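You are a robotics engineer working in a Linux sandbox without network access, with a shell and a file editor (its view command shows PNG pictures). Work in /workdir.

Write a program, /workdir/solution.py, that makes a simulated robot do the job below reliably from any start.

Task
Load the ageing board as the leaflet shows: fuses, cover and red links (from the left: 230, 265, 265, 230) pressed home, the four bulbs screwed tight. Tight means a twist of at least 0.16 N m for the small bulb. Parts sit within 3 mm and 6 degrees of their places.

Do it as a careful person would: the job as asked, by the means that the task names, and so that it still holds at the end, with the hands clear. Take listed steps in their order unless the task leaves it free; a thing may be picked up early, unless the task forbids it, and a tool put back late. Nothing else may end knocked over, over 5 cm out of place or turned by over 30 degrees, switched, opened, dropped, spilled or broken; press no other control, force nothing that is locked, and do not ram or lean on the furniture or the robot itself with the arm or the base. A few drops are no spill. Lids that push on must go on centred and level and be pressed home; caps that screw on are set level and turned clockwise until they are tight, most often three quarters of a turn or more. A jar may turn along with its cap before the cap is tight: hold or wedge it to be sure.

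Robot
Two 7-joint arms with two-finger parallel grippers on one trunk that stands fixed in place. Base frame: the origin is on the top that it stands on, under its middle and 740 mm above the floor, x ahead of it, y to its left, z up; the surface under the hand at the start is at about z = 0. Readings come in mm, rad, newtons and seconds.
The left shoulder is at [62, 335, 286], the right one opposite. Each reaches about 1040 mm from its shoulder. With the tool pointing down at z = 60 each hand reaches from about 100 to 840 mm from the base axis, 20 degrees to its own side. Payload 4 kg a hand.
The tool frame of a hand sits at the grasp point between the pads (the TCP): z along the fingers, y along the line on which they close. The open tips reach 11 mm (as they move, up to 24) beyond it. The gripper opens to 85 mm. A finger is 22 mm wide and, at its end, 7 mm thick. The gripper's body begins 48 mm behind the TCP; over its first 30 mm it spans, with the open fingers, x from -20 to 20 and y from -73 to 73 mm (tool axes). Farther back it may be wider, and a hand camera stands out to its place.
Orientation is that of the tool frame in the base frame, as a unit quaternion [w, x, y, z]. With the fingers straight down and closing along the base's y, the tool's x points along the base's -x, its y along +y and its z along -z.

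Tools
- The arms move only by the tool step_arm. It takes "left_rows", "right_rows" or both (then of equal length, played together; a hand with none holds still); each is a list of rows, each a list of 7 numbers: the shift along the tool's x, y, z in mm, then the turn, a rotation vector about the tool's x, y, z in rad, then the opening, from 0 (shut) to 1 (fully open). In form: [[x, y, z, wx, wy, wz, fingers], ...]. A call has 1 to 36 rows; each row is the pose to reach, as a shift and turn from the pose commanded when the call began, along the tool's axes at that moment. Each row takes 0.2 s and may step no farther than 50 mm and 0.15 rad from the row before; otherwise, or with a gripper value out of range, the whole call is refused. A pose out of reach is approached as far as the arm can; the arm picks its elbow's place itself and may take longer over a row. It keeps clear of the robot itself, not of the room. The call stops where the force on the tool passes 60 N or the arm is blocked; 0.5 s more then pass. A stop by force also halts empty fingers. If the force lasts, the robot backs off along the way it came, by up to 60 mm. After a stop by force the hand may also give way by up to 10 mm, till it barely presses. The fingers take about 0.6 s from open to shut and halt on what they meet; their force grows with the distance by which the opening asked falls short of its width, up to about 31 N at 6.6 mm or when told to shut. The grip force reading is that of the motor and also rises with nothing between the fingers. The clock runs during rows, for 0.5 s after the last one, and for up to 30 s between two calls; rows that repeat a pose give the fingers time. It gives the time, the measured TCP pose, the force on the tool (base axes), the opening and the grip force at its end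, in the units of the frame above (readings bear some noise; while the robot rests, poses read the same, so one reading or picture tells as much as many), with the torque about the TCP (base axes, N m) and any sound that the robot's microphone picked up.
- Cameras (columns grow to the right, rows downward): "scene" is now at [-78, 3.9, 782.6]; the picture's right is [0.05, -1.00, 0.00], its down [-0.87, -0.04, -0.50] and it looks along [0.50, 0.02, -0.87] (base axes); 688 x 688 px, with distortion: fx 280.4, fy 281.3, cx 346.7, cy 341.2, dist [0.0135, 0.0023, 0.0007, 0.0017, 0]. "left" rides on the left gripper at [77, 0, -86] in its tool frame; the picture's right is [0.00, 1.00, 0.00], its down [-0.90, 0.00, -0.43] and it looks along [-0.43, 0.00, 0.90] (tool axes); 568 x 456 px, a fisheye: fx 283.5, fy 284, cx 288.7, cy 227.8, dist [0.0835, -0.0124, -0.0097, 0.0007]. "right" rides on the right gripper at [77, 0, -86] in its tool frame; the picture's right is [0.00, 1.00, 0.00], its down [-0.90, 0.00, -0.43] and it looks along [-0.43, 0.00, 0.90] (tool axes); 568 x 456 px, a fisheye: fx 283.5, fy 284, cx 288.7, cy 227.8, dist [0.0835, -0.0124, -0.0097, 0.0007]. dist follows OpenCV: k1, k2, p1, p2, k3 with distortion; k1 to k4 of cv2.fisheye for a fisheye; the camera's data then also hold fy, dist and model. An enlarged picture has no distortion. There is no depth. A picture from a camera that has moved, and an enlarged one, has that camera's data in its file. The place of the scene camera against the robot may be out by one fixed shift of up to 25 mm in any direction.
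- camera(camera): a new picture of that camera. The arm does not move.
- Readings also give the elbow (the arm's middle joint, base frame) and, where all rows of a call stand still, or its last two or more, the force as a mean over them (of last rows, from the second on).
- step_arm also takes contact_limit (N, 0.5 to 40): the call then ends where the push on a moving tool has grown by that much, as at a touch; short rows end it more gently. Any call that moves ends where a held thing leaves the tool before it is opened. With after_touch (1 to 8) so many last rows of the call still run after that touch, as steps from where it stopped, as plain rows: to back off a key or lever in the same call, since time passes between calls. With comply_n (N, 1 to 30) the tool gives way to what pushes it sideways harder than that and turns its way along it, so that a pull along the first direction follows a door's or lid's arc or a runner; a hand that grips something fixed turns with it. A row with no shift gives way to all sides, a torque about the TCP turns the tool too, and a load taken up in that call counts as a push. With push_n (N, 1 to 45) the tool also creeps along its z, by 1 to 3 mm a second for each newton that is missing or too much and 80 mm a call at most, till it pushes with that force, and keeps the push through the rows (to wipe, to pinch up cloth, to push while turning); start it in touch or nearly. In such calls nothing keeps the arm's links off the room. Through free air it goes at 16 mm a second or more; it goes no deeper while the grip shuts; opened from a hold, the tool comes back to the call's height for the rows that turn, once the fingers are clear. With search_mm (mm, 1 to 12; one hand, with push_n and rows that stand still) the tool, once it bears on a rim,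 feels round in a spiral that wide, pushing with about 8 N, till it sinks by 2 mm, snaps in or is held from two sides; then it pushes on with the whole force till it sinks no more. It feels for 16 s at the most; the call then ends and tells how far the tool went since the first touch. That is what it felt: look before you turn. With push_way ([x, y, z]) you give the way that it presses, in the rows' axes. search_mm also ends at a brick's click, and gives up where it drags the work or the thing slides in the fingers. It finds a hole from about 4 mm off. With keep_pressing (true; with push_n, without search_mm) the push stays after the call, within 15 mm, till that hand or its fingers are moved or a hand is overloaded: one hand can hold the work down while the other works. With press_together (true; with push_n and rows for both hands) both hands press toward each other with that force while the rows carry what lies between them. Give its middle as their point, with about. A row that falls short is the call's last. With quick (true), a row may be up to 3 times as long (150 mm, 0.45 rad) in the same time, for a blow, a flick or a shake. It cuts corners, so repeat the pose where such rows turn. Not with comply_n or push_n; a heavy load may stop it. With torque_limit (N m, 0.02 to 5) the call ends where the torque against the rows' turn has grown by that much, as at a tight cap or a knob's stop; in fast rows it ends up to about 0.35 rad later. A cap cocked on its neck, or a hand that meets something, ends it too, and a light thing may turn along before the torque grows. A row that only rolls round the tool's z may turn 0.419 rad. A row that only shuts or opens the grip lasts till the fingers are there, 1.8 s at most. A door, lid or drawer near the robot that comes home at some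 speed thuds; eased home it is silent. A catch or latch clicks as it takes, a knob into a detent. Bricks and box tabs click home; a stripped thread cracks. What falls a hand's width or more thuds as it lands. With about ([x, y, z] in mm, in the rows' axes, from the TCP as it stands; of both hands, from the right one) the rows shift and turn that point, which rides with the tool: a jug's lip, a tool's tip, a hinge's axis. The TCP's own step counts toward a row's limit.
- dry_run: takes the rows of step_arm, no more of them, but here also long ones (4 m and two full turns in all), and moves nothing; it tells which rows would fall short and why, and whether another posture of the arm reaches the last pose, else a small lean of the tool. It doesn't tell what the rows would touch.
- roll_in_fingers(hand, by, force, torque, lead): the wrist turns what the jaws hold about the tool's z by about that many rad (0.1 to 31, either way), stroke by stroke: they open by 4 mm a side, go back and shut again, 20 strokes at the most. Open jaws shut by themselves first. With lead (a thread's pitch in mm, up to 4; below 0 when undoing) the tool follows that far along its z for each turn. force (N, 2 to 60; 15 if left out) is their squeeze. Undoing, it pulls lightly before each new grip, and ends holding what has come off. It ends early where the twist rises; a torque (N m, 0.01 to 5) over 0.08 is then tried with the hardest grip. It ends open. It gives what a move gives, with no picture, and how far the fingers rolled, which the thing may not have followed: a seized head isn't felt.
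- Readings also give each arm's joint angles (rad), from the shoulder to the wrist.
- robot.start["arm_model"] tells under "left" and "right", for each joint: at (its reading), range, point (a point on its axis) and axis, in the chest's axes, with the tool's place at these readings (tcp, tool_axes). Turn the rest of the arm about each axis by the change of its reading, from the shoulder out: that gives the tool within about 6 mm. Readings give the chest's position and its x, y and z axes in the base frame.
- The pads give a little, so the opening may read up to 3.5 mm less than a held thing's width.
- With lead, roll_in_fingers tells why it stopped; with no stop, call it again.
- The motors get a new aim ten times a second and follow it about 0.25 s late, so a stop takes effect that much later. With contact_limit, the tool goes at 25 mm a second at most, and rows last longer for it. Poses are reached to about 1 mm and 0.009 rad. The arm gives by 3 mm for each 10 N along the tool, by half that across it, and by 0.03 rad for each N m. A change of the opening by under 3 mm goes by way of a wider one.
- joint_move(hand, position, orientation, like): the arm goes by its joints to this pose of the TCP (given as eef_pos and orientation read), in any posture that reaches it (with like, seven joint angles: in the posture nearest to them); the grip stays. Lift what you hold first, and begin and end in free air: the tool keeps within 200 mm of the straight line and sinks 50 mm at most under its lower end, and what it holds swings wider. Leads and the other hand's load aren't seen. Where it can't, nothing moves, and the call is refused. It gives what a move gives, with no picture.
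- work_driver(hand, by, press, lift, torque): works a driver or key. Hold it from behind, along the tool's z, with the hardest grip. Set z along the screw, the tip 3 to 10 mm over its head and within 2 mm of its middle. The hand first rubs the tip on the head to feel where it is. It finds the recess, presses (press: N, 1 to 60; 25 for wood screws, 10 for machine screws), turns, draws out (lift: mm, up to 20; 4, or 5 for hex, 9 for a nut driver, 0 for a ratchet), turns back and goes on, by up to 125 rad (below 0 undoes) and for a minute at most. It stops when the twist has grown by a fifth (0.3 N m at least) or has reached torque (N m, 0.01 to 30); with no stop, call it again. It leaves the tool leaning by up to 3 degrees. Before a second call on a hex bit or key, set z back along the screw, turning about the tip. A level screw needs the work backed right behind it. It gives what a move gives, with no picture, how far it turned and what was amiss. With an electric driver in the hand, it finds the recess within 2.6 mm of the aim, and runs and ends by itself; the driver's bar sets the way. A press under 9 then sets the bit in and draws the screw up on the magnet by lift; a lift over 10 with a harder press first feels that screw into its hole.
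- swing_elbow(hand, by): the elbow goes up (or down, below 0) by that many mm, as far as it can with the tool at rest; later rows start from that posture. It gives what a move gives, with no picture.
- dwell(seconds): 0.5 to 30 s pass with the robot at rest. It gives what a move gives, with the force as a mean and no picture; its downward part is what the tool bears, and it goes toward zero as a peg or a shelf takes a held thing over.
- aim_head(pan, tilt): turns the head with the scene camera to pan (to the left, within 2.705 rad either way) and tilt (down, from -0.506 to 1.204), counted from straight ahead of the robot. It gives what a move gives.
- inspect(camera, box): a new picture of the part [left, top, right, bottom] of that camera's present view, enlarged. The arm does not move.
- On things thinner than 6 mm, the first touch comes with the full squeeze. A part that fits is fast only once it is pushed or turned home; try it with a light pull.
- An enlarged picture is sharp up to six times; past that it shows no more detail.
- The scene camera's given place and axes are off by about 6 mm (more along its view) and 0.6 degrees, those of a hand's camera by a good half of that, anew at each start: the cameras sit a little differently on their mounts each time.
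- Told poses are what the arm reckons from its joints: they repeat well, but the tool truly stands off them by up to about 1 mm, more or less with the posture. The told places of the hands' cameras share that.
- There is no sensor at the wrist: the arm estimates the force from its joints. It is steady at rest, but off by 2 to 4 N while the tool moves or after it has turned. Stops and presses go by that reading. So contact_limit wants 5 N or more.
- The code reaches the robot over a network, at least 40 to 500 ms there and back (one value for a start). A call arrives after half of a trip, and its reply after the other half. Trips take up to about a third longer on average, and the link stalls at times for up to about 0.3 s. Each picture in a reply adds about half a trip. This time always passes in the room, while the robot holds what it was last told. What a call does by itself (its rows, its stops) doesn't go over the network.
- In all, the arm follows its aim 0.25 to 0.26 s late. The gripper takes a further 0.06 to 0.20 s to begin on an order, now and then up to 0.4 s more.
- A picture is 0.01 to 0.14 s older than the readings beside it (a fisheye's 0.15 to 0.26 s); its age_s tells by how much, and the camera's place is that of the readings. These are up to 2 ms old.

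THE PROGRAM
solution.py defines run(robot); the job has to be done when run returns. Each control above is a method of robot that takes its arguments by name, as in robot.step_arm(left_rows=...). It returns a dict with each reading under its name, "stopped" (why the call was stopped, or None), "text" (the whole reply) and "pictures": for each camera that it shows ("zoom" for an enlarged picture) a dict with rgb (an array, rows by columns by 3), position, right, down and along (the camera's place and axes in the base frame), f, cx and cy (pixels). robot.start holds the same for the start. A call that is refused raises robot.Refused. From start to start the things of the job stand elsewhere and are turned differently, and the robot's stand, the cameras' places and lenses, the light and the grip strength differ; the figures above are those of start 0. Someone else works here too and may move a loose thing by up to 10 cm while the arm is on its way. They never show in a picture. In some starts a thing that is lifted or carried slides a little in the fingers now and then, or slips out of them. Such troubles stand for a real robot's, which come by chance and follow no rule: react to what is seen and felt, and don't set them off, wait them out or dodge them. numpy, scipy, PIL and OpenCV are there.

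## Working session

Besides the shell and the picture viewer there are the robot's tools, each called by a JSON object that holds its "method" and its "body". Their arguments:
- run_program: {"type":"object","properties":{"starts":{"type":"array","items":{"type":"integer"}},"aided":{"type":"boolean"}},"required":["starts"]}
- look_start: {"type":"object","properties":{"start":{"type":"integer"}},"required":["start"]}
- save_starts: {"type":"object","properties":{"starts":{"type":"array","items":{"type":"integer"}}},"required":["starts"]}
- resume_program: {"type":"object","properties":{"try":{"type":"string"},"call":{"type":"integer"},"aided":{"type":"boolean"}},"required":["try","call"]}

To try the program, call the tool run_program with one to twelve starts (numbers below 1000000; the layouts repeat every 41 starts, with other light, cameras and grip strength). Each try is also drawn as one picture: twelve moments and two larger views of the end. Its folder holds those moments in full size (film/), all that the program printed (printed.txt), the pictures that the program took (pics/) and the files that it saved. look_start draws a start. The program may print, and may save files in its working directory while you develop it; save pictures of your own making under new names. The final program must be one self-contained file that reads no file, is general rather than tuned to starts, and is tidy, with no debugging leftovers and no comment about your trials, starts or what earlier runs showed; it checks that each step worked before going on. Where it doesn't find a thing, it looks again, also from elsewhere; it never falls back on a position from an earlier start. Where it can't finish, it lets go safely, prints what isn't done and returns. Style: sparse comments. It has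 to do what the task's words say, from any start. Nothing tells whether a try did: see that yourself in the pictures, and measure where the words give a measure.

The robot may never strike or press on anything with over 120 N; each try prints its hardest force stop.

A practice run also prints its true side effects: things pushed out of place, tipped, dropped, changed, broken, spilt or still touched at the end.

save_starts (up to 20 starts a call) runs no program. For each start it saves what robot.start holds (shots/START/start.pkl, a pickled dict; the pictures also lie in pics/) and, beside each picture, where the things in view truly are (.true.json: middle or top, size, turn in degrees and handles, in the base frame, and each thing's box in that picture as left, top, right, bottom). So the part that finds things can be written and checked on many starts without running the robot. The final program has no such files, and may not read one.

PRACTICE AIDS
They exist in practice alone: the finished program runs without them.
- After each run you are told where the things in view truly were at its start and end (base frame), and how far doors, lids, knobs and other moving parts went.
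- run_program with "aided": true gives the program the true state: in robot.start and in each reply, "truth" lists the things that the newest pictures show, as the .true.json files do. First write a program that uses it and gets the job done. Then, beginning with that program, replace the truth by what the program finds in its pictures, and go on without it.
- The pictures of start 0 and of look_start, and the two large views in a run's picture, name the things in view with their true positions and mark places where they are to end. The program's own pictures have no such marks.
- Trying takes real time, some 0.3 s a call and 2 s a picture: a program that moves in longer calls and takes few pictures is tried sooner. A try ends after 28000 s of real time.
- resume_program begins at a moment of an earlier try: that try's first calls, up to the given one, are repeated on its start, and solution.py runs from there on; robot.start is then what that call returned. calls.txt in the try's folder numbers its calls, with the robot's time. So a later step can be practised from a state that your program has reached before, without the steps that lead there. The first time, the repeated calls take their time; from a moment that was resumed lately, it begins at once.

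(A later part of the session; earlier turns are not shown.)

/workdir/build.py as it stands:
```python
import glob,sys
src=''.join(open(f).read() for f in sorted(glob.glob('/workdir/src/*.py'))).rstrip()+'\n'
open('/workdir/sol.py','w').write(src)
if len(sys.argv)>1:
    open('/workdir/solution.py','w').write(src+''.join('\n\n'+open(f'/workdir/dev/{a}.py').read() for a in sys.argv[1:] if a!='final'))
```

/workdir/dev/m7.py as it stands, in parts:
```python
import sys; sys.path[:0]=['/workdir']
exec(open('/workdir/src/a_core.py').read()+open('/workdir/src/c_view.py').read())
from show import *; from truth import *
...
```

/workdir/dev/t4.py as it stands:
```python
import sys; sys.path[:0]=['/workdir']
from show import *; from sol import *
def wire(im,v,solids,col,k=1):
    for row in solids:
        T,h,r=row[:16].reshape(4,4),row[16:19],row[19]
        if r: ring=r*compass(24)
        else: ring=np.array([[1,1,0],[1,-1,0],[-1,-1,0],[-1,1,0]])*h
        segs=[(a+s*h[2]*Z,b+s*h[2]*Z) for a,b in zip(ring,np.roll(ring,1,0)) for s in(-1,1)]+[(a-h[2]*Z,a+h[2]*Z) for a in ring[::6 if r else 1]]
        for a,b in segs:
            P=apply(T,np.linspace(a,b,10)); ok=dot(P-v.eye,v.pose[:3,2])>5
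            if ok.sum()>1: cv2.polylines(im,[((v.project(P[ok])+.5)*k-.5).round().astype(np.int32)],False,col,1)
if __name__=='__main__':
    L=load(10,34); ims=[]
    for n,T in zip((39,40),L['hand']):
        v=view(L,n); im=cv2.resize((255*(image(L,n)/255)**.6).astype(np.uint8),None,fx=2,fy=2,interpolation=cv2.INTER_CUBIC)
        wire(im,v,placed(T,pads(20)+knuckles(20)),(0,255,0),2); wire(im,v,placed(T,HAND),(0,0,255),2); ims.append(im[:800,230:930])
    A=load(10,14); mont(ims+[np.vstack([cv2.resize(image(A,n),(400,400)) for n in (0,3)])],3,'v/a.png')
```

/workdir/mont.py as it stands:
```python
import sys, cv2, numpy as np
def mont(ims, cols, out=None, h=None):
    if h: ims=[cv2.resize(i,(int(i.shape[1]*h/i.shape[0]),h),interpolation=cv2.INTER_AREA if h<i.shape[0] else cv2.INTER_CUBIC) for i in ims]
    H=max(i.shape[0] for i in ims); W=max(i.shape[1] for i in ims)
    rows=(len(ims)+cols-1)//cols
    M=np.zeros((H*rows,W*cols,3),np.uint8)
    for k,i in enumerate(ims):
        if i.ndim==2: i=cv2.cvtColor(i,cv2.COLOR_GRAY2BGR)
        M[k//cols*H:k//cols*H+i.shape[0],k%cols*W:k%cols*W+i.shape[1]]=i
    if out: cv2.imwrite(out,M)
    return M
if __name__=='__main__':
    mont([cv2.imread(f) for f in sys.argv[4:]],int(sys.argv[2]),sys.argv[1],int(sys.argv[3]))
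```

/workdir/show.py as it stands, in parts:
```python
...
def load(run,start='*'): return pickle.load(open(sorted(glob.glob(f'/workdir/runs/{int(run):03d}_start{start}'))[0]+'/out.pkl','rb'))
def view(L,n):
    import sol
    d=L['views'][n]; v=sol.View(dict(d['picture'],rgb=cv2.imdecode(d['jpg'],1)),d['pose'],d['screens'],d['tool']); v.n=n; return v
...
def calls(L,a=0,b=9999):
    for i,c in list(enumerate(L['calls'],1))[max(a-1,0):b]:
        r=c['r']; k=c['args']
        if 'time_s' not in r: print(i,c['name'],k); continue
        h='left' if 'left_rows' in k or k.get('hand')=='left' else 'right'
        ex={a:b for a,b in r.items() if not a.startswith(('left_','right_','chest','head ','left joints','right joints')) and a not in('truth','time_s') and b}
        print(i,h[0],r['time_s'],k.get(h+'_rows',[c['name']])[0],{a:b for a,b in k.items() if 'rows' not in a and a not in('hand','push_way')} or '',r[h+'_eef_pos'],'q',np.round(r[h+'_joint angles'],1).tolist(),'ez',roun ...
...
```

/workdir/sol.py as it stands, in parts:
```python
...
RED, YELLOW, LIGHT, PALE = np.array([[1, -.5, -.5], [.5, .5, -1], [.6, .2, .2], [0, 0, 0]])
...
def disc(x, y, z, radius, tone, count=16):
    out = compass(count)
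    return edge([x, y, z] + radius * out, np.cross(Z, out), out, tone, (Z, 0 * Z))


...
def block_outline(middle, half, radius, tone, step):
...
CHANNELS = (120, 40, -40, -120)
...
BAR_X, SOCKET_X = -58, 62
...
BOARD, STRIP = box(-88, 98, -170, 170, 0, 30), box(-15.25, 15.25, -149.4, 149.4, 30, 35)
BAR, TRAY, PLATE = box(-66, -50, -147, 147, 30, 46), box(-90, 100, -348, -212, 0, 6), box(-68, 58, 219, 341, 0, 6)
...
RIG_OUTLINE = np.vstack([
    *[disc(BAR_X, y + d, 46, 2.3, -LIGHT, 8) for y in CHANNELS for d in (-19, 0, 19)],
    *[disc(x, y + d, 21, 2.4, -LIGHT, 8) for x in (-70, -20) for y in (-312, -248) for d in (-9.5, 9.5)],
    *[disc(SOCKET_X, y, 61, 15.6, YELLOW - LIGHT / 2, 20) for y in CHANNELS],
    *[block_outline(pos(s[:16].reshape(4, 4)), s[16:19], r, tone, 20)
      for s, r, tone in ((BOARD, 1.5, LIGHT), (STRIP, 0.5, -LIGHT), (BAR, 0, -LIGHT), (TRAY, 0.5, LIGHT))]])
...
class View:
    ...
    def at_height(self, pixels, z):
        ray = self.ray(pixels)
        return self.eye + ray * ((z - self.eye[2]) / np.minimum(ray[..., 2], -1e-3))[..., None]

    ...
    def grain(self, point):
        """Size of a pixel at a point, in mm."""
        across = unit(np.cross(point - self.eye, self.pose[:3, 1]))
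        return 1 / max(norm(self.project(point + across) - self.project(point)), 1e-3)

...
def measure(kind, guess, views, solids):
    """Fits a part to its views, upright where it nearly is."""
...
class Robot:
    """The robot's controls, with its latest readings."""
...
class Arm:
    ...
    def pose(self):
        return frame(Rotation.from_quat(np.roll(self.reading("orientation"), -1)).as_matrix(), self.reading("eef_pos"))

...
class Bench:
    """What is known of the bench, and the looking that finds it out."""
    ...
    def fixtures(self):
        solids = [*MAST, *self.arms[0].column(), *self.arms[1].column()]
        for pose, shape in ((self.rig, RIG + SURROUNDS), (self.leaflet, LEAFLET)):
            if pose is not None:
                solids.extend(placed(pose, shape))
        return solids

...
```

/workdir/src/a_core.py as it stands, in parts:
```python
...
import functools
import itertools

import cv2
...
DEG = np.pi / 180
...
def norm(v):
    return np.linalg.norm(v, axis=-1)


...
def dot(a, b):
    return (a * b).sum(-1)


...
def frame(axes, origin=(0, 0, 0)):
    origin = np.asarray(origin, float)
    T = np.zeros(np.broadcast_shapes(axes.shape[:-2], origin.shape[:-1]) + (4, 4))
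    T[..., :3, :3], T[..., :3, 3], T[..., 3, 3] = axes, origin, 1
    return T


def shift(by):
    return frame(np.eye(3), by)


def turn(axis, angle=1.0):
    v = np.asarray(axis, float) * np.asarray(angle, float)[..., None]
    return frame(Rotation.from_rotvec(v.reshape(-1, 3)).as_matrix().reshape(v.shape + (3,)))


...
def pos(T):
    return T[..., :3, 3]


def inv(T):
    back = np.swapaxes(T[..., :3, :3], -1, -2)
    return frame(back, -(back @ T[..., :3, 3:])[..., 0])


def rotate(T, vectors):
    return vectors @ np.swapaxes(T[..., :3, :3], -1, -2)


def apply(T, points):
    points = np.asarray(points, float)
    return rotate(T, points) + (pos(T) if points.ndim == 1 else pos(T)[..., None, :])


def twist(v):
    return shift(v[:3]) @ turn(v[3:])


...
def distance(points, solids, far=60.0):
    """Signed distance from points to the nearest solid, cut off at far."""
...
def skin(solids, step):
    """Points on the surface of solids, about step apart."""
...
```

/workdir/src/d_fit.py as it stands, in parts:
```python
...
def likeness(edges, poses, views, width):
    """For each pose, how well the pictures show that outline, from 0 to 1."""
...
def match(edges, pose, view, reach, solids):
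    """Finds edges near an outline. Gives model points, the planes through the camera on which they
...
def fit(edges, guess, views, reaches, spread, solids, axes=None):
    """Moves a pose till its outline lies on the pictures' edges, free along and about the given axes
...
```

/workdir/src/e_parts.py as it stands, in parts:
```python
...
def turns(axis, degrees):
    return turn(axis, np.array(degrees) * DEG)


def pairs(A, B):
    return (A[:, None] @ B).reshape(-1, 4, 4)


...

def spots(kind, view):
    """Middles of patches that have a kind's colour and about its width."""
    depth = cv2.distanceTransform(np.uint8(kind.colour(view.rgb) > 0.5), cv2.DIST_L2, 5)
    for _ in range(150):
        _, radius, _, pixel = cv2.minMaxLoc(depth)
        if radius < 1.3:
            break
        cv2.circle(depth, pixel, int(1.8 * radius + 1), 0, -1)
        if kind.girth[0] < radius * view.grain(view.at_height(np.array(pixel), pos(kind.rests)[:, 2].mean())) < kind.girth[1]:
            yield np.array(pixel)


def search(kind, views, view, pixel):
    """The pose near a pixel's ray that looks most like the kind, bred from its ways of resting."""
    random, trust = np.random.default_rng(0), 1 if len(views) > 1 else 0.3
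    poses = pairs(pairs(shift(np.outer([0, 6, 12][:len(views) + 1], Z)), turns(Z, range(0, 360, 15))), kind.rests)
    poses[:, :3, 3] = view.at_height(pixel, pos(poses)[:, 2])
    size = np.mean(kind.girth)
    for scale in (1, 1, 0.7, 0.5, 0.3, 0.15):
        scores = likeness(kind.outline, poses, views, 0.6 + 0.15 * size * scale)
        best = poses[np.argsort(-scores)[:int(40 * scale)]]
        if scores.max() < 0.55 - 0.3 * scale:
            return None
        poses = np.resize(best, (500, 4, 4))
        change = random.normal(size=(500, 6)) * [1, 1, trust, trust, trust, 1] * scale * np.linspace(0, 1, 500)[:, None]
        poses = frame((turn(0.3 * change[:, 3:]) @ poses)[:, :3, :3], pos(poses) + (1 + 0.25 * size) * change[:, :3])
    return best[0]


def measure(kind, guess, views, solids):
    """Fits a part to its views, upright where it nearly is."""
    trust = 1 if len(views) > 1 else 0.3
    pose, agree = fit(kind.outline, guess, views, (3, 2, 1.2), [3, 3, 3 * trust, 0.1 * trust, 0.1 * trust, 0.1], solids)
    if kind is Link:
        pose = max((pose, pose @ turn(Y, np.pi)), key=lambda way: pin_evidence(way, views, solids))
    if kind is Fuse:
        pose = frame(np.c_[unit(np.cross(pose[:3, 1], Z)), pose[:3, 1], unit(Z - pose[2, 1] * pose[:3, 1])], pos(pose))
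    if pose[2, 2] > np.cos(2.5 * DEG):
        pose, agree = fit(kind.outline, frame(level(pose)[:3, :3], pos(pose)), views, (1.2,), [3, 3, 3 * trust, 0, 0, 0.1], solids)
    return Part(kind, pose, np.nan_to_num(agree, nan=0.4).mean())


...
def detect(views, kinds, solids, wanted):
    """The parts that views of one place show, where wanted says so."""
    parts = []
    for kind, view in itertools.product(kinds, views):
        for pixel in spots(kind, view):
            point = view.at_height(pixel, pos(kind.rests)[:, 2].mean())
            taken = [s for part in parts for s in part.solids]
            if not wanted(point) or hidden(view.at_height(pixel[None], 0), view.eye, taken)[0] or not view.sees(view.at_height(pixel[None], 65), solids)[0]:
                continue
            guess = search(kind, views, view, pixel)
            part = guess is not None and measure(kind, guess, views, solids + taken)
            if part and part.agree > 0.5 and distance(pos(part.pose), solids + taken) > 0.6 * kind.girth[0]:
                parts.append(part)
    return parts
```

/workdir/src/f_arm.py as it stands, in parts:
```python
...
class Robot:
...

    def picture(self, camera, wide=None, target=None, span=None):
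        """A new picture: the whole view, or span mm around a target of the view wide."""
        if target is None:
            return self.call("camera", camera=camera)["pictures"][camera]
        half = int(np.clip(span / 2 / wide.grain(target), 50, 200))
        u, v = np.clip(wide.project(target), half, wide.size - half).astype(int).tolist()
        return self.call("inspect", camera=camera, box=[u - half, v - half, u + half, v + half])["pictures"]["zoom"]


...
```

View /workdir/v/a.png

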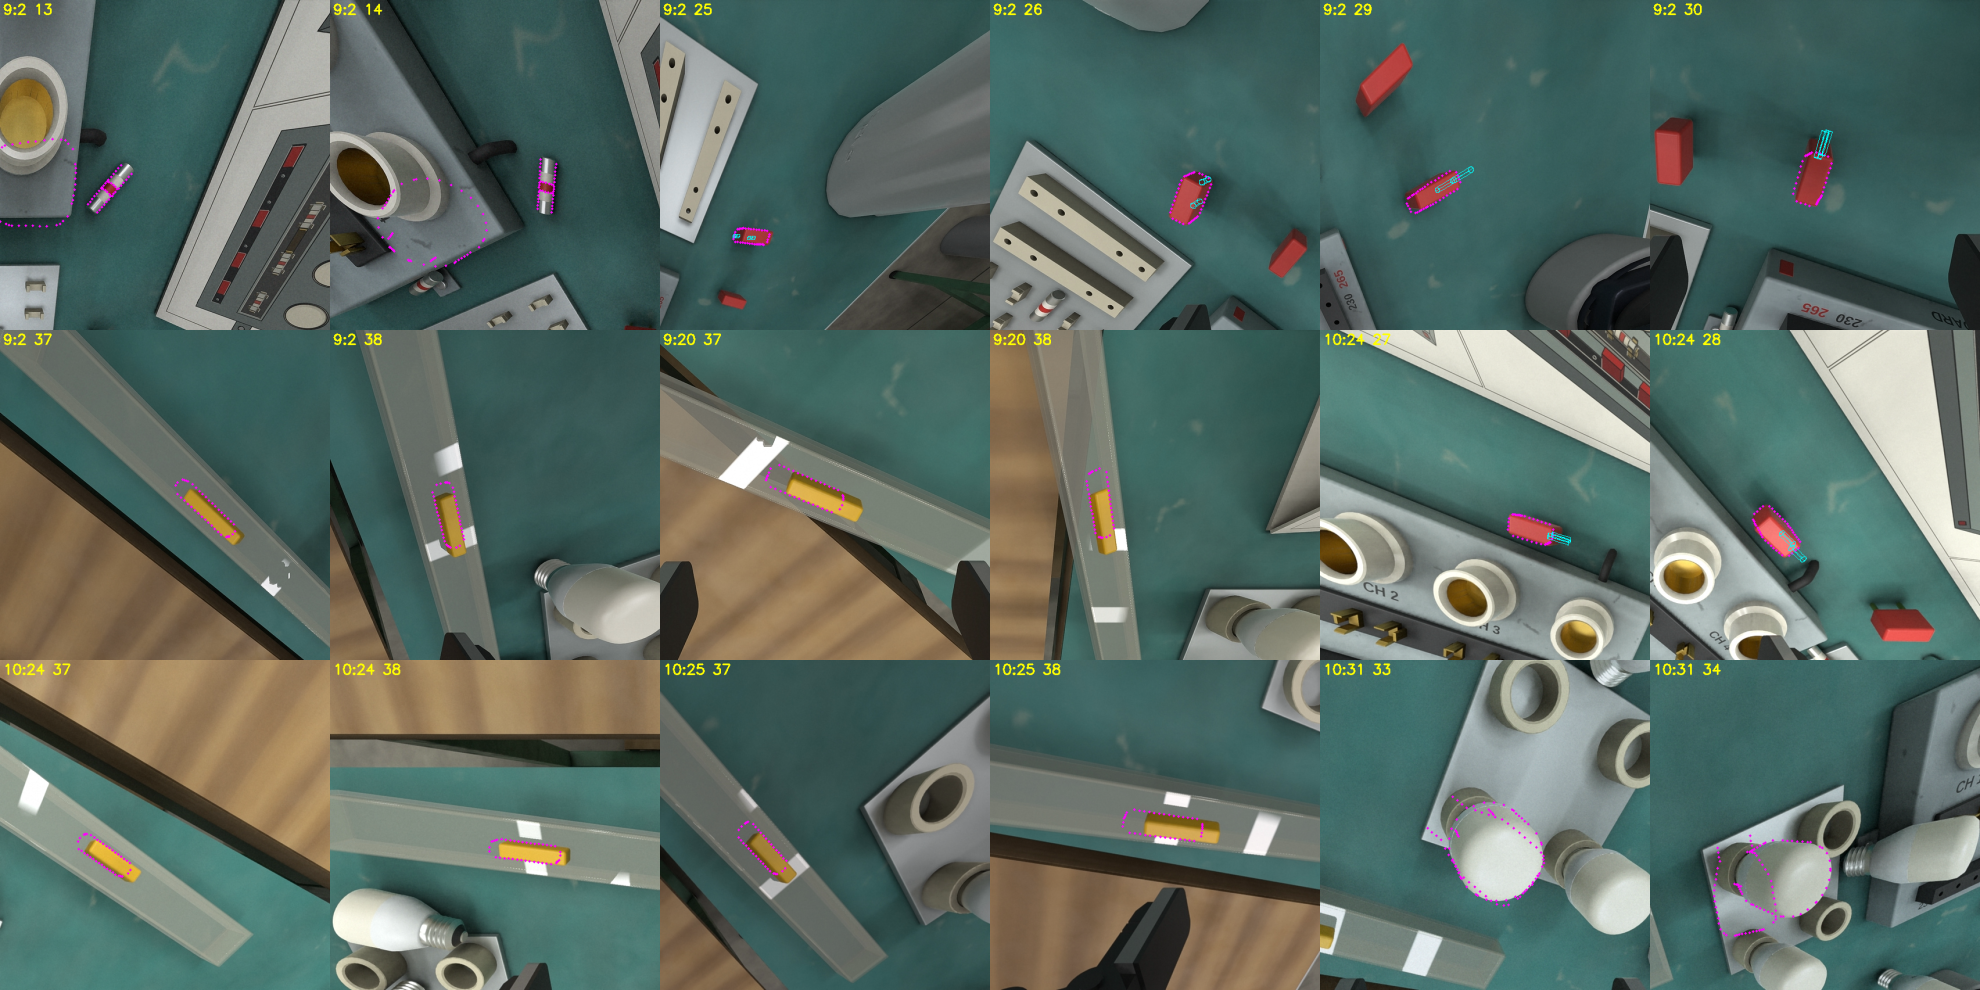

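```bash
cd /workdir && cat > dev/t6.py <<'E'
from t5 import *
from scipy.optimize import least_squares
G={'holes':np.vstack([disc(BAR_X,y+d,46,2.3,-LIGHT,8) for y in CHANNELS for d in(-19,0,19)]),
 'trayholes':np.vstack([disc(x,y+d,21,2.4,-LIGHT,8) for x in(-70,-20) for y in(-312,-248) for d in(-9.5,9.5)]),
 'sock':np.vstack([disc(SOCKET_X,y,61,15.6,YELLOW-LIGHT/2,20) for y in CHANNELS])}
for n,s,r,t in(('board',BOARD,1.5,LIGHT),('strip',STRIP,.5,-LIGHT),('bar',BAR,0,-LIGHT),('tray',TRAY,.5,LIGHT)): G[n]=block_outline(pos(s[:16].reshape(4,4)),s[16:19],r,t,10)
C={n:(e[:,0].min(0)+e[:,0].max(0))/2 for n,e in G.items()}
def basis(n,P):
    o=np.ones(len(P))[:,None]
    if n in('holes','trayholes','sock'):
        i=norm(P[:,None]-G[n][:,0]).argmin(1); return np.stack([o*X,o*Y,o*Z,G[n][i,2],0*o*X],2)
    d=P-C[n]; h=abs(G[n][:,0]-C[n]).max(0)
    return np.stack([o*X,o*Y,(d[:,2:]>0)*Z,np.sign(d[:,:1])*X,np.sign(d[:,1:2])*Y],2)
res=[]
for a in ['9:2','9:20','10:24','10:25','10:31','10:34']:
    L=load(*a.split(':')); b=Bench(Robot(R)); b.rig,b.leaflet=L['rig'],L['leaflet']; J=[];r=[];W=[]
    for n,d in enumerate(L['views'][:39]):
        if d['cam']=='scene': continue
        v=view(L,n); rig,_=fit(RIG_OUTLINE,b.rig,[v],(2,1.5),(1,1,1,.003,.003,.003),b.fixtures()); items=[(k,name,e,b.rig,rig) for k,(name,e) in enumerate(G.items())]
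        for k,name,e,T0,T in items:
            P,pl,w=match(e,T,v,1.5,b.fixtures())
            if not len(P): continue
            N=rotate(v.pose,pl); Q=apply(T0,P); j=np.zeros((len(P),35+12+3)); j[:,5*k:5*k+5]=np.einsum('ni,nik->nk',N,basis(name,P))
            o=35+6*(d['cam']=='left'); j[:,o:o+3]=-pl; j[:,o+3:o+6]=-np.cross(apply(inv(v.pose),Q),pl)/1000; j[:,47:49]=N[:,:2]; j[:,49]=np.cross(P,N)[:,2]/1000
            J.append(j); r.append(dot(Q-v.eye,N)); W.append(w/(v.grain(Q.mean(0))+.2)**2)
    J,r,W=np.vstack(J),np.concatenate(r),np.concatenate(W); x=np.zeros(50); pr=np.full(50,.01); pr[[0,1,2]]=1e6
    for s in(1,.7,.5,.4,.3,.3): w=W/(1+((r+J@x)/s)**2)**1.5; x=np.linalg.solve(J.T*w@J+np.diag(pr),-J.T@(w*r))
    zs=[]
    for e in L['sets']:
        if len(e)>2 and e[2]['centre'][2] in(5,):
            vs=[view(L,n) for n in e[1]]
            for v in vs: o=35+6*(L['views'][v.n]['cam']=='left'); v.pose=v.pose@twist(x[o:o+6]*[1,1,1,1e-3,1e-3,1e-3])
            zs.append(pos(measure(Fuse,shift(e[2]['centre'])@turn(Z,(e[2]['yaw']+90)*DEG),vs,[]).pose)[2])
    print(a,x[35:].round(1),np.median(abs(r+J@x)).round(2),np.round(zs,1)); res.append(x[:35].reshape(7,5))
for n,m,s in zip(G,np.median(res,0),np.std(res,0)): print(n,m,s)
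E
cd dev && python3 t6.py
```

```text
9:2 [ 0.3  0.3 -0.3 -0.2 -0.4  1.5  0.8  0.2  0.1 -1.3 -4.9  2.   0.4  0.4 -3.7] 0.89 [4.  4.5]
9:20 [-1.3 -0.2 -0.4 -1.   4.6  0.3  1.   0.5 -0.7 -3.1 -0.4 -4.  -0.3  1.5  7.6] 0.58 [3.2 4.  3.7 3.5]
10:24 [ 0.7 -0.1  0.3  1.4 -3.1 -4.7 -0.7 -0.3 -0.5  2.6  3.4 -5.4  1.1 -0.9 10.5] 0.5 [2.8]
10:25 [-0.1  0.9 -1.   1.7 -0.3  1.4  0.3 -0.2  0.4 -1.5 -5.3 -1.2 -0.1  0.4 -5.4] 0.45 [4.3 4.1]
10:31 [-0.8  1.  -0.8  3.6  2.4 -1.3  0.5 -0.3 -0.8 -2.1 -1.2 -2.2 -0.1  0.3 -1.4] 0.85 [4.7 4.1 3.6]
10:34 [-0.3 -0.  -0.7  1.6  1.1  0.   1.1 -0.7  0.2 -0.8 -2.5  0.3 -0.3 -0.9 -2.1] 0.49 [3.5 3.7 3.9 4.1]
holes [-0.   -0.    0.   -0.09  0.  ] [0.   0.   0.   0.09 0.  ]
trayholes [-0.2   0.39 -0.87 -0.13  0.  ] [0.48 0.64 0.41 0.06 0.  ]
sock [0.16 0.02 0.38 0.15 0.  ] [0.29 0.66 0.47 0.11 0.  ]
board [ 0.12  0.21  0.32  0.04 -0.1 ] [0.24 0.5  0.42 0.24 0.2 ]
strip [ 0.05  0.38  1.22 -0.38 -0.45] [0.43 0.49 0.51 0.17 0.14]
bar [-0.03  0.12  0.14 -0.18 -0.14] [0.19 0.52 0.43 0.27 0.44]
tray [-0.25  0.29 -0.45 -0.52 -0.36] [0.51 0.62 0.57 0.21 0.19]
```

```bash
cd /workdir && python3 - <<'E'
p='/workdir/src/a_core.py'; s=open(p).read()
s=s.replace("import itertools","import itertools\nimport time"); open(p,'w').write(s)
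p='/workdir/src/f_arm.py'; s=open(p).read()
s=s.replace('''span=None):
        picture = self.robot.picture(self.name''','''span=None):
        time.sleep(0.5)  # pictures lag behind the readings
        picture = self.robot.picture(self.name'''); open(p,'w').write(s)
p='/workdir/src/e_parts.py'; s=open(p).read()
a=s.index("def spots"); b=s.index("def measure")
s=s[:a]+'''def spots(kind, view):
    """Middles of patches that have a kind's colour and about its width."""
    depth = cv2.distanceTransform(np.uint8(kind.colour(view.rgb) > 0.5), cv2.DIST_L2, 5)
    for _ in range(120):
        _, radius, _, peak = cv2.minMaxLoc(depth)
        if radius < 1.3:
            break
        ridge = np.argwhere(cv2.floodFill(np.uint8(depth > 0.7 * radius), None, peak, 2, flags=8)[1] == 2)[:, ::-1]
        for pixel in [peak, *ridge[::len(ridge) // 20 + 1].tolist()]:
            cv2.circle(depth, pixel, int(1.2 * radius + 1), 0, -1)
        if kind.girth[0] < radius * view.grain(view.at_height(ridge.mean(0), pos(kind.rests)[:, 2].mean())) < kind.girth[1]:
            yield ridge.mean(0)


def search(kind, views, view, pixel):
    """Poses near a pixel's ray that look like the kind: one bred from each of its ways of resting."""
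    random, trust, size = np.random.default_rng(0), 1 if len(views) > 1 else 0.3, np.mean(kind.girth)
    for rest, free in [(kind.rests[0], 0), *[(rest, trust) for rest in kind.rests]]:
        poses = pairs(shift(np.outer([0, 6, 12][:len(views) + 1], Z)), turns(Z, range(0, 360, 10))) @ rest
        poses[:, :3, 3] = view.at_height(pixel, pos(poses)[:, 2])
        for scale in (1, 1, 0.7, 0.5, 0.3, 0.15):
            scores = likeness(kind.outline, poses, views, 0.6 + 0.15 * size * scale)
            if scores.max() < 0.6 - 0.35 * scale:
                break
            poses = np.resize(poses[np.argsort(-scores)[:int(20 * scale)]], (300, 4, 4))
            change = random.normal(size=(300, 6)) * [1, 1, trust, free, free, 1] * scale * np.linspace(0, 1, 300)[:, None]
            poses = frame((turn(0.3 * change[:, 3:]) @ poses)[:, :3, :3], pos(poses) + (1 + 0.25 * size) * change[:, :3])
        else:
            yield poses[0]


'''+s[b:]
s=s.replace('''            guess = search(kind, views, view, pixel)
            part = guess is not None and measure(kind, guess, views, solids + taken)
            if part and part.agree > 0.5 and distance(pos(part.pose), solids + taken) > 0.6 * kind.girth[0]:
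                parts.append(part)
''','''            best = None
            for guess in search(kind, views, view, pixel):
                part = measure(kind, guess, views, solids + taken)
                if part.agree > (best.agree + 0.04 if best else 0.6) and distance(skin(part.solids, 6), solids + taken).min() > -10 / len(views):
                    best = part
                    if part.agree > 0.9:
                        break
            parts += [best] if best else []
''')
open(p,'w').write(s)
E
python3 build.py log tour
```

```text
(no output)
```

{"method": "run_program", "body": {"starts": [12,14,6,26,32,38], "aided": true}}

```text
start 12: the program ran to its end; ended at 167 s after 83 calls; force stops 0; side effects: none; picture: runs/011_start12/film.png
truly, at the start (base frame, mm): cartridge fuse middle [309.0, -310.0, 11.0], turned -86.0 degrees; cartridge fuse middle [268.0, -360.0, 11.0], turned 21.0 degrees; cartridge fuse middle [362.0, -295.0, 5.0], turned -28.0 degrees; cartridge fuse middle [431.0, -390.0, 5.0], turned -69.0 degrees; red link plug middle [121.0, -206.0, 19.0], turned -68.0 degrees; red link plug middle [376.0, -358.0, 19.0], turned -91.0 degrees; red link plug middle [274.0, -414.0, 25.0], turned -78.0 degrees; red link plug middle [361.0, -245.0, 7.0], turned 18.0 degrees; small bulb middle [198.0, 240.0, 49.0], turned -90.0 degrees; small bulb middle [87.0, 161.0, 43.0], turned -151.0 degrees; small bulb middle [282.0, 240.0, 49.0], turned 10.0 degrees; small bulb middle [218.0, 116.0, 21.0], turned -89.0 degrees; clear fuse cover middle [338.0, 329.0, 20.0], turned 3.0 degrees; ageing leaflet middle [543.0, -115.0, 133.0], turned -84.0 degrees; yellow lead middle [295.0, -681.0, 3.0]; yellow plug middle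 [315.0, -786.0, 7.0], turned -1.0 degrees
truly, at the end (base frame, mm): cartridge fuse middle [309.0, -310.0, 11.0], turned -86.0 degrees; cartridge fuse middle [268.0, -360.0, 11.0], turned 21.0 degrees; cartridge fuse middle [362.0, -295.0, 5.0], turned -28.0 degrees; cartridge fuse middle [431.0, -390.0, 5.0], turned -69.0 degrees; red link plug middle [121.0, -206.0, 19.0], turned -68.0 degrees; red link plug middle [376.0, -358.0, 19.0], turned -91.0 degrees; red link plug middle [274.0, -414.0, 25.0], turned -78.0 degrees; red link plug middle [361.0, -245.0, 7.0], turned 18.0 degrees; small bulb middle [198.0, 240.0, 49.0], turned -90.0 degrees; small bulb middle [87.0, 161.0, 43.0], turned -151.0 degrees; small bulb middle [282.0, 240.0, 49.0], turned 10.0 degrees; small bulb middle [218.0, 116.0, 21.0], turned -89.0 degrees; clear fuse cover middle [338.0, 329.0, 20.0], turned 3.0 degrees; red tape gun middle [373.0, 702.0, 29.0], turned 5.0 degrees

start 14: the program ran to its end; ended at 58 s after 19 calls; force stops 1, the hardest at 60 N; side effects: none; picture: runs/011_start14/film.png
truly, at the start (base frame, mm): cartridge fuse middle [250.0, 351.0, 11.0], turned -7.0 degrees; cartridge fuse middle [433.0, 277.0, 5.0], turned 143.0 degrees; cartridge fuse middle [385.0, 328.0, 11.0], turned 26.0 degrees; cartridge fuse middle [322.0, 301.0, 11.0], turned -175.0 degrees; red link plug middle [126.0, 458.0, 19.0], turned -6.0 degrees; red link plug middle [204.0, 197.0, 7.0], turned 10.0 degrees; red link plug middle [226.0, 159.0, 19.0], turned -42.0 degrees; red link plug middle [530.0, 322.0, 19.0], turned -117.0 degrees; small bulb middle [93.0, 866.0, 43.0], turned 21.0 degrees; small bulb middle [95.0, 729.0, 43.0], turned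 -22.0 degrees; small bulb middle [263.0, 845.0, 49.0], turned 87.0 degrees; small bulb middle [362.0, 767.0, 22.0], turned 92.0 degrees; clear fuse cover middle [459.0, 934.0, 20.0], turned -1.0 degrees; ageing leaflet middle [624.0, 590.0, 133.0], turned -91.0 degrees; yellow lead middle [345.0, -31.0, 3.0]; yellow plug middle [365.0, -136.0, 7.0], turned -2.0 degrees
truly, at the end (base frame, mm): cartridge fuse middle [250.0, 351.0, 11.0], turned -7.0 degrees; cartridge fuse middle [433.0, 277.0, 5.0], turned 143.0 degrees; cartridge fuse middle [385.0, 328.0, 11.0], turned 26.0 degrees; cartridge fuse middle [322.0, 301.0, 11.0], turned -175.0 degrees; red link plug middle [126.0, 458.0, 19.0], turned -6.0 degrees; red link plug middle [204.0, 197.0, 7.0], turned 10.0 degrees; red link plug middle [226.0, 159.0, 19.0], turned -42.0 degrees; red link plug middle [530.0, 322.0, 19.0], turned -117.0 degrees; small bulb middle [93.0, 866.0, 43.0], turned 21.0 degrees; small bulb middle [95.0, 729.0, 43.0], turned -22.0 degrees; small bulb middle [263.0, 845.0, 49.0], turned 87.0 degrees; small bulb middle [362.0, 767.0, 22.0], turned 92.0 degrees; clear fuse cover middle [459.0, 934.0, 20.0], turned -1.0 degrees

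start 6: the program ran to its end; ended at 195 s after 83 calls; force stops 0; side effects: none; picture: runs/011_start6/film.png
truly, at the start (base frame, mm): cartridge fuse middle [201.0, 267.0, 11.0], turned 73.0 degrees; cartridge fuse middle [204.0, 137.0, 5.0], turned 27.0 degrees; cartridge fuse middle [293.0, 216.0, 11.0], turned -87.0 degrees; cartridge fuse middle [255.0, 130.0, 5.0], turned -92.0 degrees; red link plug middle [114.0, 493.0, 19.0], turned 49.0 degrees; red link plug middle [172.0, 89.0, 19.0], turned -14.0 degrees; red link plug middle [389.0, 316.0, 19.0], turned 93.0 degrees; red link plug middle [473.0, 333.0, 19.0], turned -68.0 degrees; small bulb middle [18.0, 805.0, 43.0], turned 64.0 degrees; small bulb middle [100.0, 693.0, 43.0], turned -9.0 degrees; small bulb middle [282.0, 840.0, 49.0], turned 10.0 degrees; small bulb middle [282.0, 760.0, 49.0], turned 60.0 degrees; clear fuse cover middle [221.0, 965.0, 20.0], turned -1.0 degrees; ageing leaflet middle [493.0, 615.0, 133.0], turned -95.0 degrees; yellow lead middle [295.0, -81.0, 3.0]; yellow plug middle [315.0, -186.0, 7.0], turned -1.0 degrees
truly, at the end (base frame, mm): cartridge fuse middle [201.0, 267.0, 11.0], turned 73.0 degrees; cartridge fuse middle [204.0, 137.0, 5.0], turned 27.0 degrees; cartridge fuse middle [293.0, 216.0, 11.0], turned -87.0 degrees; cartridge fuse middle [255.0, 130.0, 5.0], turned -92.0 degrees; red link plug middle [114.0, 493.0, 19.0], turned 49.0 degrees; red link plug middle [172.0, 89.0, 19.0], turned -14.0 degrees; red link plug middle [389.0, 316.0, 19.0], turned 93.0 degrees; red link plug middle [473.0, 333.0, 19.0], turned -68.0 degrees; small bulb middle [18.0, 805.0, 43.0], turned 64.0 degrees; small bulb middle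 [100.0, 693.0, 43.0], turned -9.0 degrees; small bulb middle [282.0, 840.0, 49.0], turned 10.0 degrees; small bulb middle [282.0, 760.0, 49.0], turned 60.0 degrees; clear fuse cover middle [221.0, 965.0, 20.0], turned -1.0 degrees

start 26: the program ran to its end; ended at 190 s after 83 calls; force stops 0; side effects: none; picture: runs/011_start26/film.png
truly, at the start (base frame, mm): cartridge fuse middle [212.0, -306.0, 11.0], turned 85.0 degrees; cartridge fuse middle [262.0, -331.0, 11.0], turned -98.0 degrees; cartridge fuse middle [327.0, -282.0, 5.0], turned -168.0 degrees; cartridge fuse middle [452.0, -361.0, 5.0], turned 41.0 degrees; red link plug middle [109.0, -31.0, 19.0], turned 108.0 degrees; red link plug middle [256.0, -510.0, 19.0], turned 144.0 degrees; red link plug middle [389.0, -292.0, 19.0], turned -71.0 degrees; red link plug middle [347.0, -330.0, 12.0], turned 167.0 degrees; small bulb middle [44.0, 177.0, 43.0], turned -30.0 degrees; small bulb middle [80.0, 66.0, 43.0], turned 47.0 degrees; small bulb middle [239.0, 240.0, 49.0], turned 107.0 degrees; small bulb middle [208.0, 119.0, 20.0], turned 92.0 degrees; clear fuse cover middle [288.0, 325.0, 20.0], turned 0.0 degrees; ageing leaflet middle [516.0, -29.0, 133.0], turned -99.0 degrees; yellow lead middle [295.0, -681.0, 3.0]; yellow plug middle [315.0, -786.0, 7.0], turned -1.0 degrees
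truly, at the end (base frame, mm): cartridge fuse middle [212.0, -306.0, 11.0], turned 85.0 degrees; cartridge fuse middle [262.0, -331.0, 11.0], turned -98.0 degrees; cartridge fuse middle [327.0, -282.0, 5.0], turned -168.0 degrees; cartridge fuse middle [452.0, -361.0, 5.0], turned 41.0 degrees; red link plug middle [109.0, -31.0, 19.0], turned 108.0 degrees; red link plug middle [256.0, -510.0, 19.0], turned 144.0 degrees; red link plug middle [389.0, -292.0, 19.0], turned -71.0 degrees; red link plug middle [347.0, -330.0, 12.0], turned 167.0 degrees; small bulb middle [44.0, 177.0, 43.0], turned -30.0 degrees; small bulb middle [80.0, 66.0, 43.0], turned 47.0 degrees; small bulb middle [239.0, 240.0, 49.0], turned 107.0 degrees; small bulb middle [208.0, 119.0, 20.0], turned 92.0 degrees; clear fuse cover middle [288.0, 325.0, 20.0], turned 0.0 degrees; red tape gun middle [373.0, 702.0, 29.0], turned 5.0 degrees

start 32: the program ran to its end; ended at 197 s after 82 calls; force stops 0; side effects: none; picture: runs/011_start32/film.png
truly, at the start (base frame, mm): cartridge fuse middle [352.0, -255.0, 11.0], turned -116.0 degrees; cartridge fuse middle [415.0, -419.0, 5.0], turned 77.0 degrees; cartridge fuse middle [498.0, -317.0, 5.0], turned -73.0 degrees; cartridge fuse middle [492.0, -258.0, 5.0], turned 115.0 degrees; red link plug middle [252.0, -229.0, 10.0], turned 130.0 degrees; red link plug middle [105.0, -55.0, 19.0], turned -170.0 degrees; red link plug middle [294.0, -413.0, 19.0], turned 85.0 degrees; red link plug middle [140.0, -342.0, 19.0], turned -155.0 degrees; small bulb middle [272.0, 267.0, 49.0], turned -50.0 degrees; small bulb middle [239.0, 159.0, 43.0], turned 114.0 degrees; small bulb middle [420.0, 254.0, 43.0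], turned 139.0 degrees; small bulb middle [397.0, 165.0, 43.0], turned 18.0 degrees; clear fuse cover middle [482.0, 381.0, 20.0], turned -177.0 degrees; ageing leaflet middle [603.0, 13.0, 133.0], turned -94.0 degrees; yellow lead middle [345.0, -631.0, 3.0]
truly, at the end (base frame, mm): cartridge fuse middle [352.0, -255.0, 11.0], turned -116.0 degrees; cartridge fuse middle [415.0, -419.0, 5.0], turned 77.0 degrees; cartridge fuse middle [498.0, -317.0, 5.0], turned -73.0 degrees; cartridge fuse middle [492.0, -258.0, 5.0], turned 115.0 degrees; red link plug middle [252.0, -229.0, 10.0], turned 130.0 degrees; red link plug middle [105.0, -55.0, 19.0], turned -170.0 degrees; red link plug middle [294.0, -413.0, 19.0], turned 85.0 degrees; red link plug middle [140.0, -342.0, 19.0], turned -155.0 degrees; small bulb middle [292.0, 220.0, 29.0], turned 13.0 degrees; small bulb middle [239.0, 159.0, 43.0], turned 114.0 degrees; small bulb middle [420.0, 254.0, 43.0], turned 139.0 degrees; small bulb middle [397.0, 165.0, 43.0], turned 18.0 degrees; clear fuse cover middle [482.0, 381.0, 20.0], turned -177.0 degrees; red tape gun middle [423.0, 752.0, 29.0], turned 5.0 degrees

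start 38: the program ran to its end; ended at 182 s after 84 calls; force stops 0; side effects: none; picture: runs/011_start38/film.png
truly, at the start (base frame, mm): cartridge fuse middle [332.0, 177.0, 5.0], turned -18.0 degrees; cartridge fuse middle [357.0, 29.0, 11.0], turned -43.0 degrees; cartridge fuse middle [435.0, 234.0, 5.0], turned 168.0 degrees; cartridge fuse middle [438.0, -34.0, 5.0], turned -175.0 degrees; red link plug middle [311.0, -45.0, 19.0], turned 150.0 degrees; red link plug middle [141.0, 255.0, 19.0], turned -66.0 degrees; red link plug middle [137.0, 82.0, 19.0], turned -22.0 degrees; red link plug middle [98.0, 7.0, 19.0], turned -179.0 degrees; small bulb middle [248.0, 690.0, 49.0], turned -90.0 degrees; small bulb middle [144.0, 591.0, 43.0], turned 56.0 degrees; small bulb middle [411.0, 612.0, 21.0], turned -56.0 degrees; small bulb middle [461.0, 533.0, 23.0], turned 144.0 degrees; clear fuse cover middle [417.0, 800.0, 20.0], turned -5.0 degrees; ageing leaflet middle [600.0, 277.0, 133.0], turned -82.0 degrees; yellow lead middle [345.0, -231.0, 3.0]
truly, at the end (base frame, mm): cartridge fuse middle [332.0, 177.0, 5.0], turned -18.0 degrees; cartridge fuse middle [357.0, 29.0, 11.0], turned -43.0 degrees; cartridge fuse middle [435.0, 234.0, 5.0], turned 168.0 degrees; cartridge fuse middle [438.0, -34.0, 5.0], turned -175.0 degrees; red link plug middle [311.0, -45.0, 19.0], turned 150.0 degrees; red link plug middle [141.0, 255.0, 19.0], turned -66.0 degrees; red link plug middle [137.0, 82.0, 19.0], turned -22.0 degrees; red link plug middle [98.0, 7.0, 19.0], turned -179.0 degrees; small bulb middle [248.0, 690.0, 49.0], turned -90.0 degrees; small bulb middle [144.0, 591.0, 43.0], turned 56.0 degrees; small bulb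 middle [411.0, 612.0, 21.0], turned -56.0 degrees; small bulb middle [461.0, 533.0, 23.0], turned 144.0 degrees; clear fuse cover middle [417.0, 800.0, 20.0], turned -5.0 degrees
```

```bash
cd /workdir; for d in runs/011_*; do echo $d $(grep sight_rig $d/notes.txt | sed 's/.*, //'| tr -d '\n'); grep -v 'sight_rig\|leaflet' $d/notes.txt | cut -c1-150 ; done; cd dev; sed -i "s/^for a in \[.*/for a in sys.argv[1:]:/" t6.py; python3 t6.py 11:{12,14,6,26,32,38}
```

```text
runs/011_start12 0.96)0.89)0.96)0.95)0.89)0.97)0.87)
[13 v4] align ([244.4, -79.5, 0.0, 0.0, 0.0, -0.1], [5.2, 3.4, 2.6, -6.1, -3.5, -0.6])
[69 v31] align ([245.1, -80.3, 0.0, 0.0, 0.0, 0.1], [0.2, 2.9, -1.9, -0.9, 9.7, 2.2])
[83 v38] wall 162 cpu 20
runs/011_start14 0.94)0.97)0.97)0.92)
[12 v4] align ([294.2, 570.4, 0.0, 0.0, 0.0, -0.3], [1.0, 1.0, 3.9, -2.2, -4.2, 2.9])
[17 v7] SETBACK red link plug [204. 197.   7.] stopped in row 7 (right hand): the arm was blocked (hand on something outside); the commanded pose is n
[18 v7] SETBACK red link plug [226. 159.  19.] the arm fell short
[19 v7] CRASH n
    try: main(robot)
         ~~~~^^^^^^^
  File "solution.py", line 1087, in tour
    b.take_turn(arm); s = b.solids(arm)
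    ~~~~~~~~~~~^^^^^
  File "solution.py", line 969, in take_turn
    self.park(next(other for other in self.arms if other is not arm))
    ~~~~~~~~~^^^^^^^^^^^^^^^^^^^^^^^^^^^^^^^^^^^^^^^^^^^^^^^^^^^^^^^^
  File "solution.py", line 965, in park
    arm.travel(rest, self.solids(arm))
    ~~~~~~~~~~^^^^^^^^^^^^^^^^^^^^^^^^
  File "solution.py", line 910, in travel
    raise Setback(stopped)
<run_path>.Setback: stopped in row 16 (right hand): the force on the tool passed its limit at 60 N (the readings are from after the stop); the command

[19 v7] wall 57 cpu 13
runs/011_start26 0.94)0.89)0.98)0.99)0.95)0.96)0.92)
[13 v4] align ([244.7, -79.3, 0.0, 0.0, 0.0, -0.0], [3.1, 0.1, -1.0, -5.4, 3.1, 2.9])
[69 v31] align ([244.6, -80.1, 0.0, 0.0, 0.0, 0.0], [2.6, 2.8, -1.3, 0.2, -2.0, 3.0])
[83 v38] wall 177 cpu 19
runs/011_start32 0.95)0.96)0.91)0.97)0.92)0.98)0.99)
[13 v4] align ([294.5, -29.5, 0.0, 0.0, 0.0, 0.2], [2.7, -0.9, -1.7, -0.7, -4.5, -5.4])
[52 v23] align ([294.3, -29.8, 0.0, 0.0, 0.0, -0.4], [3.2, 0.4, -2.4, -5.8, -0.8, 10.4])
[82 v38] wall 179 cpu 20
runs/011_start38 0.96)0.99)0.95)0.88)0.96)0.95)0.95)
[13 v4] align ([294.5, 369.8, 0.0, 0.0, 0.0, -0.0], [2.8, -0.0, -2.8, -3.9, 0.5, 3.8])
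[24 v10] align ([294.2, 370.2, 0.0, 0.0, 0.0, -0.0], [-1.7, -0.7, 2.6, -3.6, 1.1, -3.3])
[55 v23] SWING {'hand': 'left', 'by': np.float64(50.218171304255634)}
[84 v38] wall 171 cpu 19
runs/011_start6 0.99)0.97)0.93)0.97)0.99)0.98)0.81)
[12 v4] align ([245.5, 520.1, 0.0, 0.0, 0.0, 0.1], [-0.5, 1.6, 4.4, 6.8, 1.2, -4.9])
[23 v10] align ([243.1, 519.7, 0.0, 0.0, 0.0, 0.3], [4.0, -0.3, 0.6, 6.0, 2.5, -3.7])
[83 v38] wall 175 cpu 18
11:12 [-0.5  0.3 -0.1  3.3  2.5 -1.1 -2.   0.5  0.1 -1.   6.4 -1.5  1.   0.2  2.5] 0.88 [3.2 2.9]
11:14 [ 0.   0.   0.   0.   0.   0.   0.8  0.9  3.9 -2.5 -3.8  3.4 -0.  -0.1 -0.1] 0.15 []
11:6 [-0.5 -2.4  0.1 -7.6  0.3  2.4 -0.9 -0.5 -0.6 -0.9 -0.2  0.8 -0.6  0.2 -3. ] 0.78 [3.6 3. ]
11:26 [-0.7  1.1 -1.   3.9  4.4  0.1 -0.3 -0.5 -0.5 -0.7  2.4  0.2 -0.  -0.7  1.5] 0.71 [4.5 3.1]
11:32 [-2.1  0.6  0.4  3.5  4.3  2.8 -1.3  0.1  0.8 -2.3  7.2 -3.7 -0.3 -0.1 -0.9] 0.69 [4.6 2.9 2.4]
11:38 [ 0.2  1.4  0.6  5.9  0.3 -2.2  1.7  0.   0.1 -0.6 -2.8  0.1 -0.3 -0.  -2.1] 0.62 [4.5 4.  4.2]
holes [-0.   -0.   -0.   -0.19  0.  ] [0.   0.   0.   0.07 0.  ]
trayholes [ 0.13  0.09 -1.19 -0.14  0.  ] [0.35 0.81 0.76 0.19 0.  ]
sock [ 0.18  0.11 -0.2   0.02  0.  ] [0.46 0.25 0.28 0.08 0.  ]
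board [ 0.2  -0.03  0.38  0.1   0.04] [0.23 0.26 0.23 0.2  0.16]
strip [ 0.13 -0.17  0.36 -0.21 -0.42] [0.3  0.27 0.78 0.24 0.34]
bar [-0.04 -0.09 -0.12 -0.18 -0.09] [0.23 0.25 0.41 0.19 0.32]
tray [-0.14  0.15 -1.02 -0.65 -0.26] [0.56 0.47 0.43 0.39 0.94]
```

```bash
cd /workdir/dev && python3 - <<'E'
s=open('t6.py').read()
s=s.replace("v=view(L,n); rig,_","v=view(L,n); last=[q for q in L['views'] if q['cam']==d['cam']][-1]; v.pose=v.tool@inv(last['tool'])@last['pose']; rig,_")
open('t6.py','w').write(s)
E
python3 t6.py 11:{12,6,26,32,38} 10:{24,25}; cd ..; python3 show.py 11:14 c 11; python3 -c "
from show import *
L=load(11,32); last=None
for i,c in enumerate(L['calls'],1):
    for t in c['r'].get('truth',[]):
        if 'bulb' in t['name'] and t['centre'][0] in range(260,330) and t['centre']!=last: last=t['centre']; print(i,t); calls(L,i-1,i)
import glob
f=sorted(glob.glob('runs/011_start14/film/*')); print(f)
mont([cv2.imread(f[k]) for k in (9,10,11)],3,'v/a.png',480)
"
```

```text
11:12 [-0.8  0.2 -0.3  1.8  3.5 -1.2 -0.9 -0.2 -0.2 -2.3  1.6  0.9  0.8 -0.2  1.7] 0.34 [3.5 3.3]
11:6 [-1.2 -1.1 -0.3 -4.   5.7  1.7 -0.7 -0.3 -0.5 -0.9  0.1  2.8 -0.6 -0.2 -2.9] 0.39 [4.9 3.4]
11:26 [-0.7  0.8 -0.8  2.   3.9  0.1  0.1 -0.5 -0.1 -1.3  0.3  0.2  0.  -0.7  1.1] 0.27 [4.5 2.9]
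11:32 [-1.8  0.3  0.4  1.3  3.5  2.5 -1.3  0.2  0.5 -1.9  6.8 -4.9 -0.1 -0.2 -1.2] 0.28 [4.6 3.1 2.3]
11:38 [ 0.8  0.2  0.1  1.7 -1.8 -0.3  1.1  0.8 -0.1  1.  -2.6 -2.  -0.3  0.2  0.2] 0.31 [4.3 4.  4.7]
10:24 [-0.1  0.1  0.4  1.4  0.6 -1.2 -0.6 -1.4 -0.9 -0.9  4.3 -7.3  1.3 -0.3  9.4] 0.24 [3.]
10:25 [-0.   0.9 -0.3  2.6 -0.3  0.5 -0.2 -0.1 -0.5 -1.5  0.   2.5 -0.2  0.3 -3.4] 0.22 [3.8 3.7]
holes [ 0.   -0.    0.   -0.23  0.  ] [0.   0.   0.   0.06 0.  ]
trayholes [ 0.12  0.04 -0.96 -0.17  0.  ] [0.32 0.21 0.21 0.06 0.  ]
sock [0.24 0.2  0.27 0.02 0.  ] [0.2  0.2  0.23 0.09 0.  ]
board [ 0.02  0.09  0.51 -0.03 -0.16] [0.18 0.24 0.24 0.13 0.15]
strip [ 0.01  0.18  0.59 -0.25 -0.3 ] [0.2  0.2  0.31 0.1  0.19]
bar [-0.05  0.11  0.16 -0.23 -0.07] [0.16 0.12 0.35 0.18 0.23]
tray [-0.27  0.1  -0.84 -0.47 -0.29] [0.42 0.25 0.4  0.26 0.2 ]
11 l 39.0 17  [256.0, 588.6, 202.1] q [-0.2, 0.5, 1.2, 1.9, -0.5, 1.4, -0.7] ez 649 F [3, -1, 5] g 85.2 
12 inspect {'camera': 'left', 'box': [214, 0, 568, 354]}
13 l 43.7 14  [-167.4, 720.1, 368.5] q [-1.4, 0.5, 1.1, 1.3, -0.4, 1.6, 0.4] ez 659 F [3, -2, 5] g 85.2 
14 inspect {'camera': 'scene', 'box': [325, 324, 513, 512]}
15 inspect {'camera': 'scene', 'box': [280, 273, 426, 419]}
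16 inspect {'camera': 'scene', 'box': [244, 234, 370, 360]}
17 r 47.0 26  [-181.9, -706.8, 470.5] q [-1.5, 0.5, 1.1, 0.9, -0.4, 1.9, 0.3] ez 660 F [2, 1, 2] g 85.2 {'stopped': 'stopped in row 7 (right hand): the arm was blocked (hand on something outside); the commanded pose is now the measured one', 'stops so far': 1, 'stopped in row 7 (right hand)': 'the arm was blocked (hand on something 
18 r 53.9 23  [380.8, -385.5, 482.3] q [-0.0, 0.1, 0.2, 1.2, -0.1, 1.9, 0.7] ez 705 F [3, 2, 3] g 85.2 {'stops so far': 1}
19 r 57.5 22  [127.5, -719.2, 407.8] q [-0.6, 0.1, 0.8, 1.4, -0.0, 1.5, 0.4] ez 703 F [2, 1, 4] g 85.2 {'stopped': 'stopped in row 16 (right hand): the force on the tool passed its limit at 60 N (the readings are from after the stop); the commanded pose is now the measured one', 'stops so far': '2, the hardest at 60 N', 'stopped in
1 {'name': 'small bulb', 'centre': [272.0, 267.0, 49.0], 'size': [45.0, 45.0, 85.0], 'yaw': -50.0, 'tilt': 0, 'foot_top_z': [6.0, 91.0]}
1 l 1.3 3  [455.9, 60.4, 370.1] q [0.4, 0.4, -0.3, 1.1, 0.1, 1.6, 2.5] ez 671 F [0, 0, 0] g 85.0 
67 {'name': 'small bulb', 'centre': [292.0, 220.0, 29.0], 'size': [45.0, 45.0, 85.0], 'yaw': 13.0, 'tilt': 90, 'foot_top_z': [0.0, 57.0]}
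66 inspect {'camera': 'left', 'box': [274, 0, 518, 244]}
67 l 172.0 11  [273.2, 164.9, 159.4] q [0.5, 0.3, -0.2, 2.1, 0.1, 1.0, 1.2] ez 684 F [-2, 2, 0] g 85.0 
['runs/011_start14/film/00_0s.png', 'runs/011_start14/film/01_6s.png', 'runs/011_start14/film/02_6s.png', 'runs/011_start14/film/03_15s.png', 'runs/011_start14/film/04_20s.png', 'runs/011_start14/film/05_27s.png', 'runs/011_start14/film/06_27s.png', 'runs/011_start14/film/07_32s.png', 'runs/011_start14/film/08_39s.png', 'runs/011_start14/film/09_44s.png', 'runs/011_start14/film/10_54s.png', 'runs/011_start14/film/11_58s.png']
```

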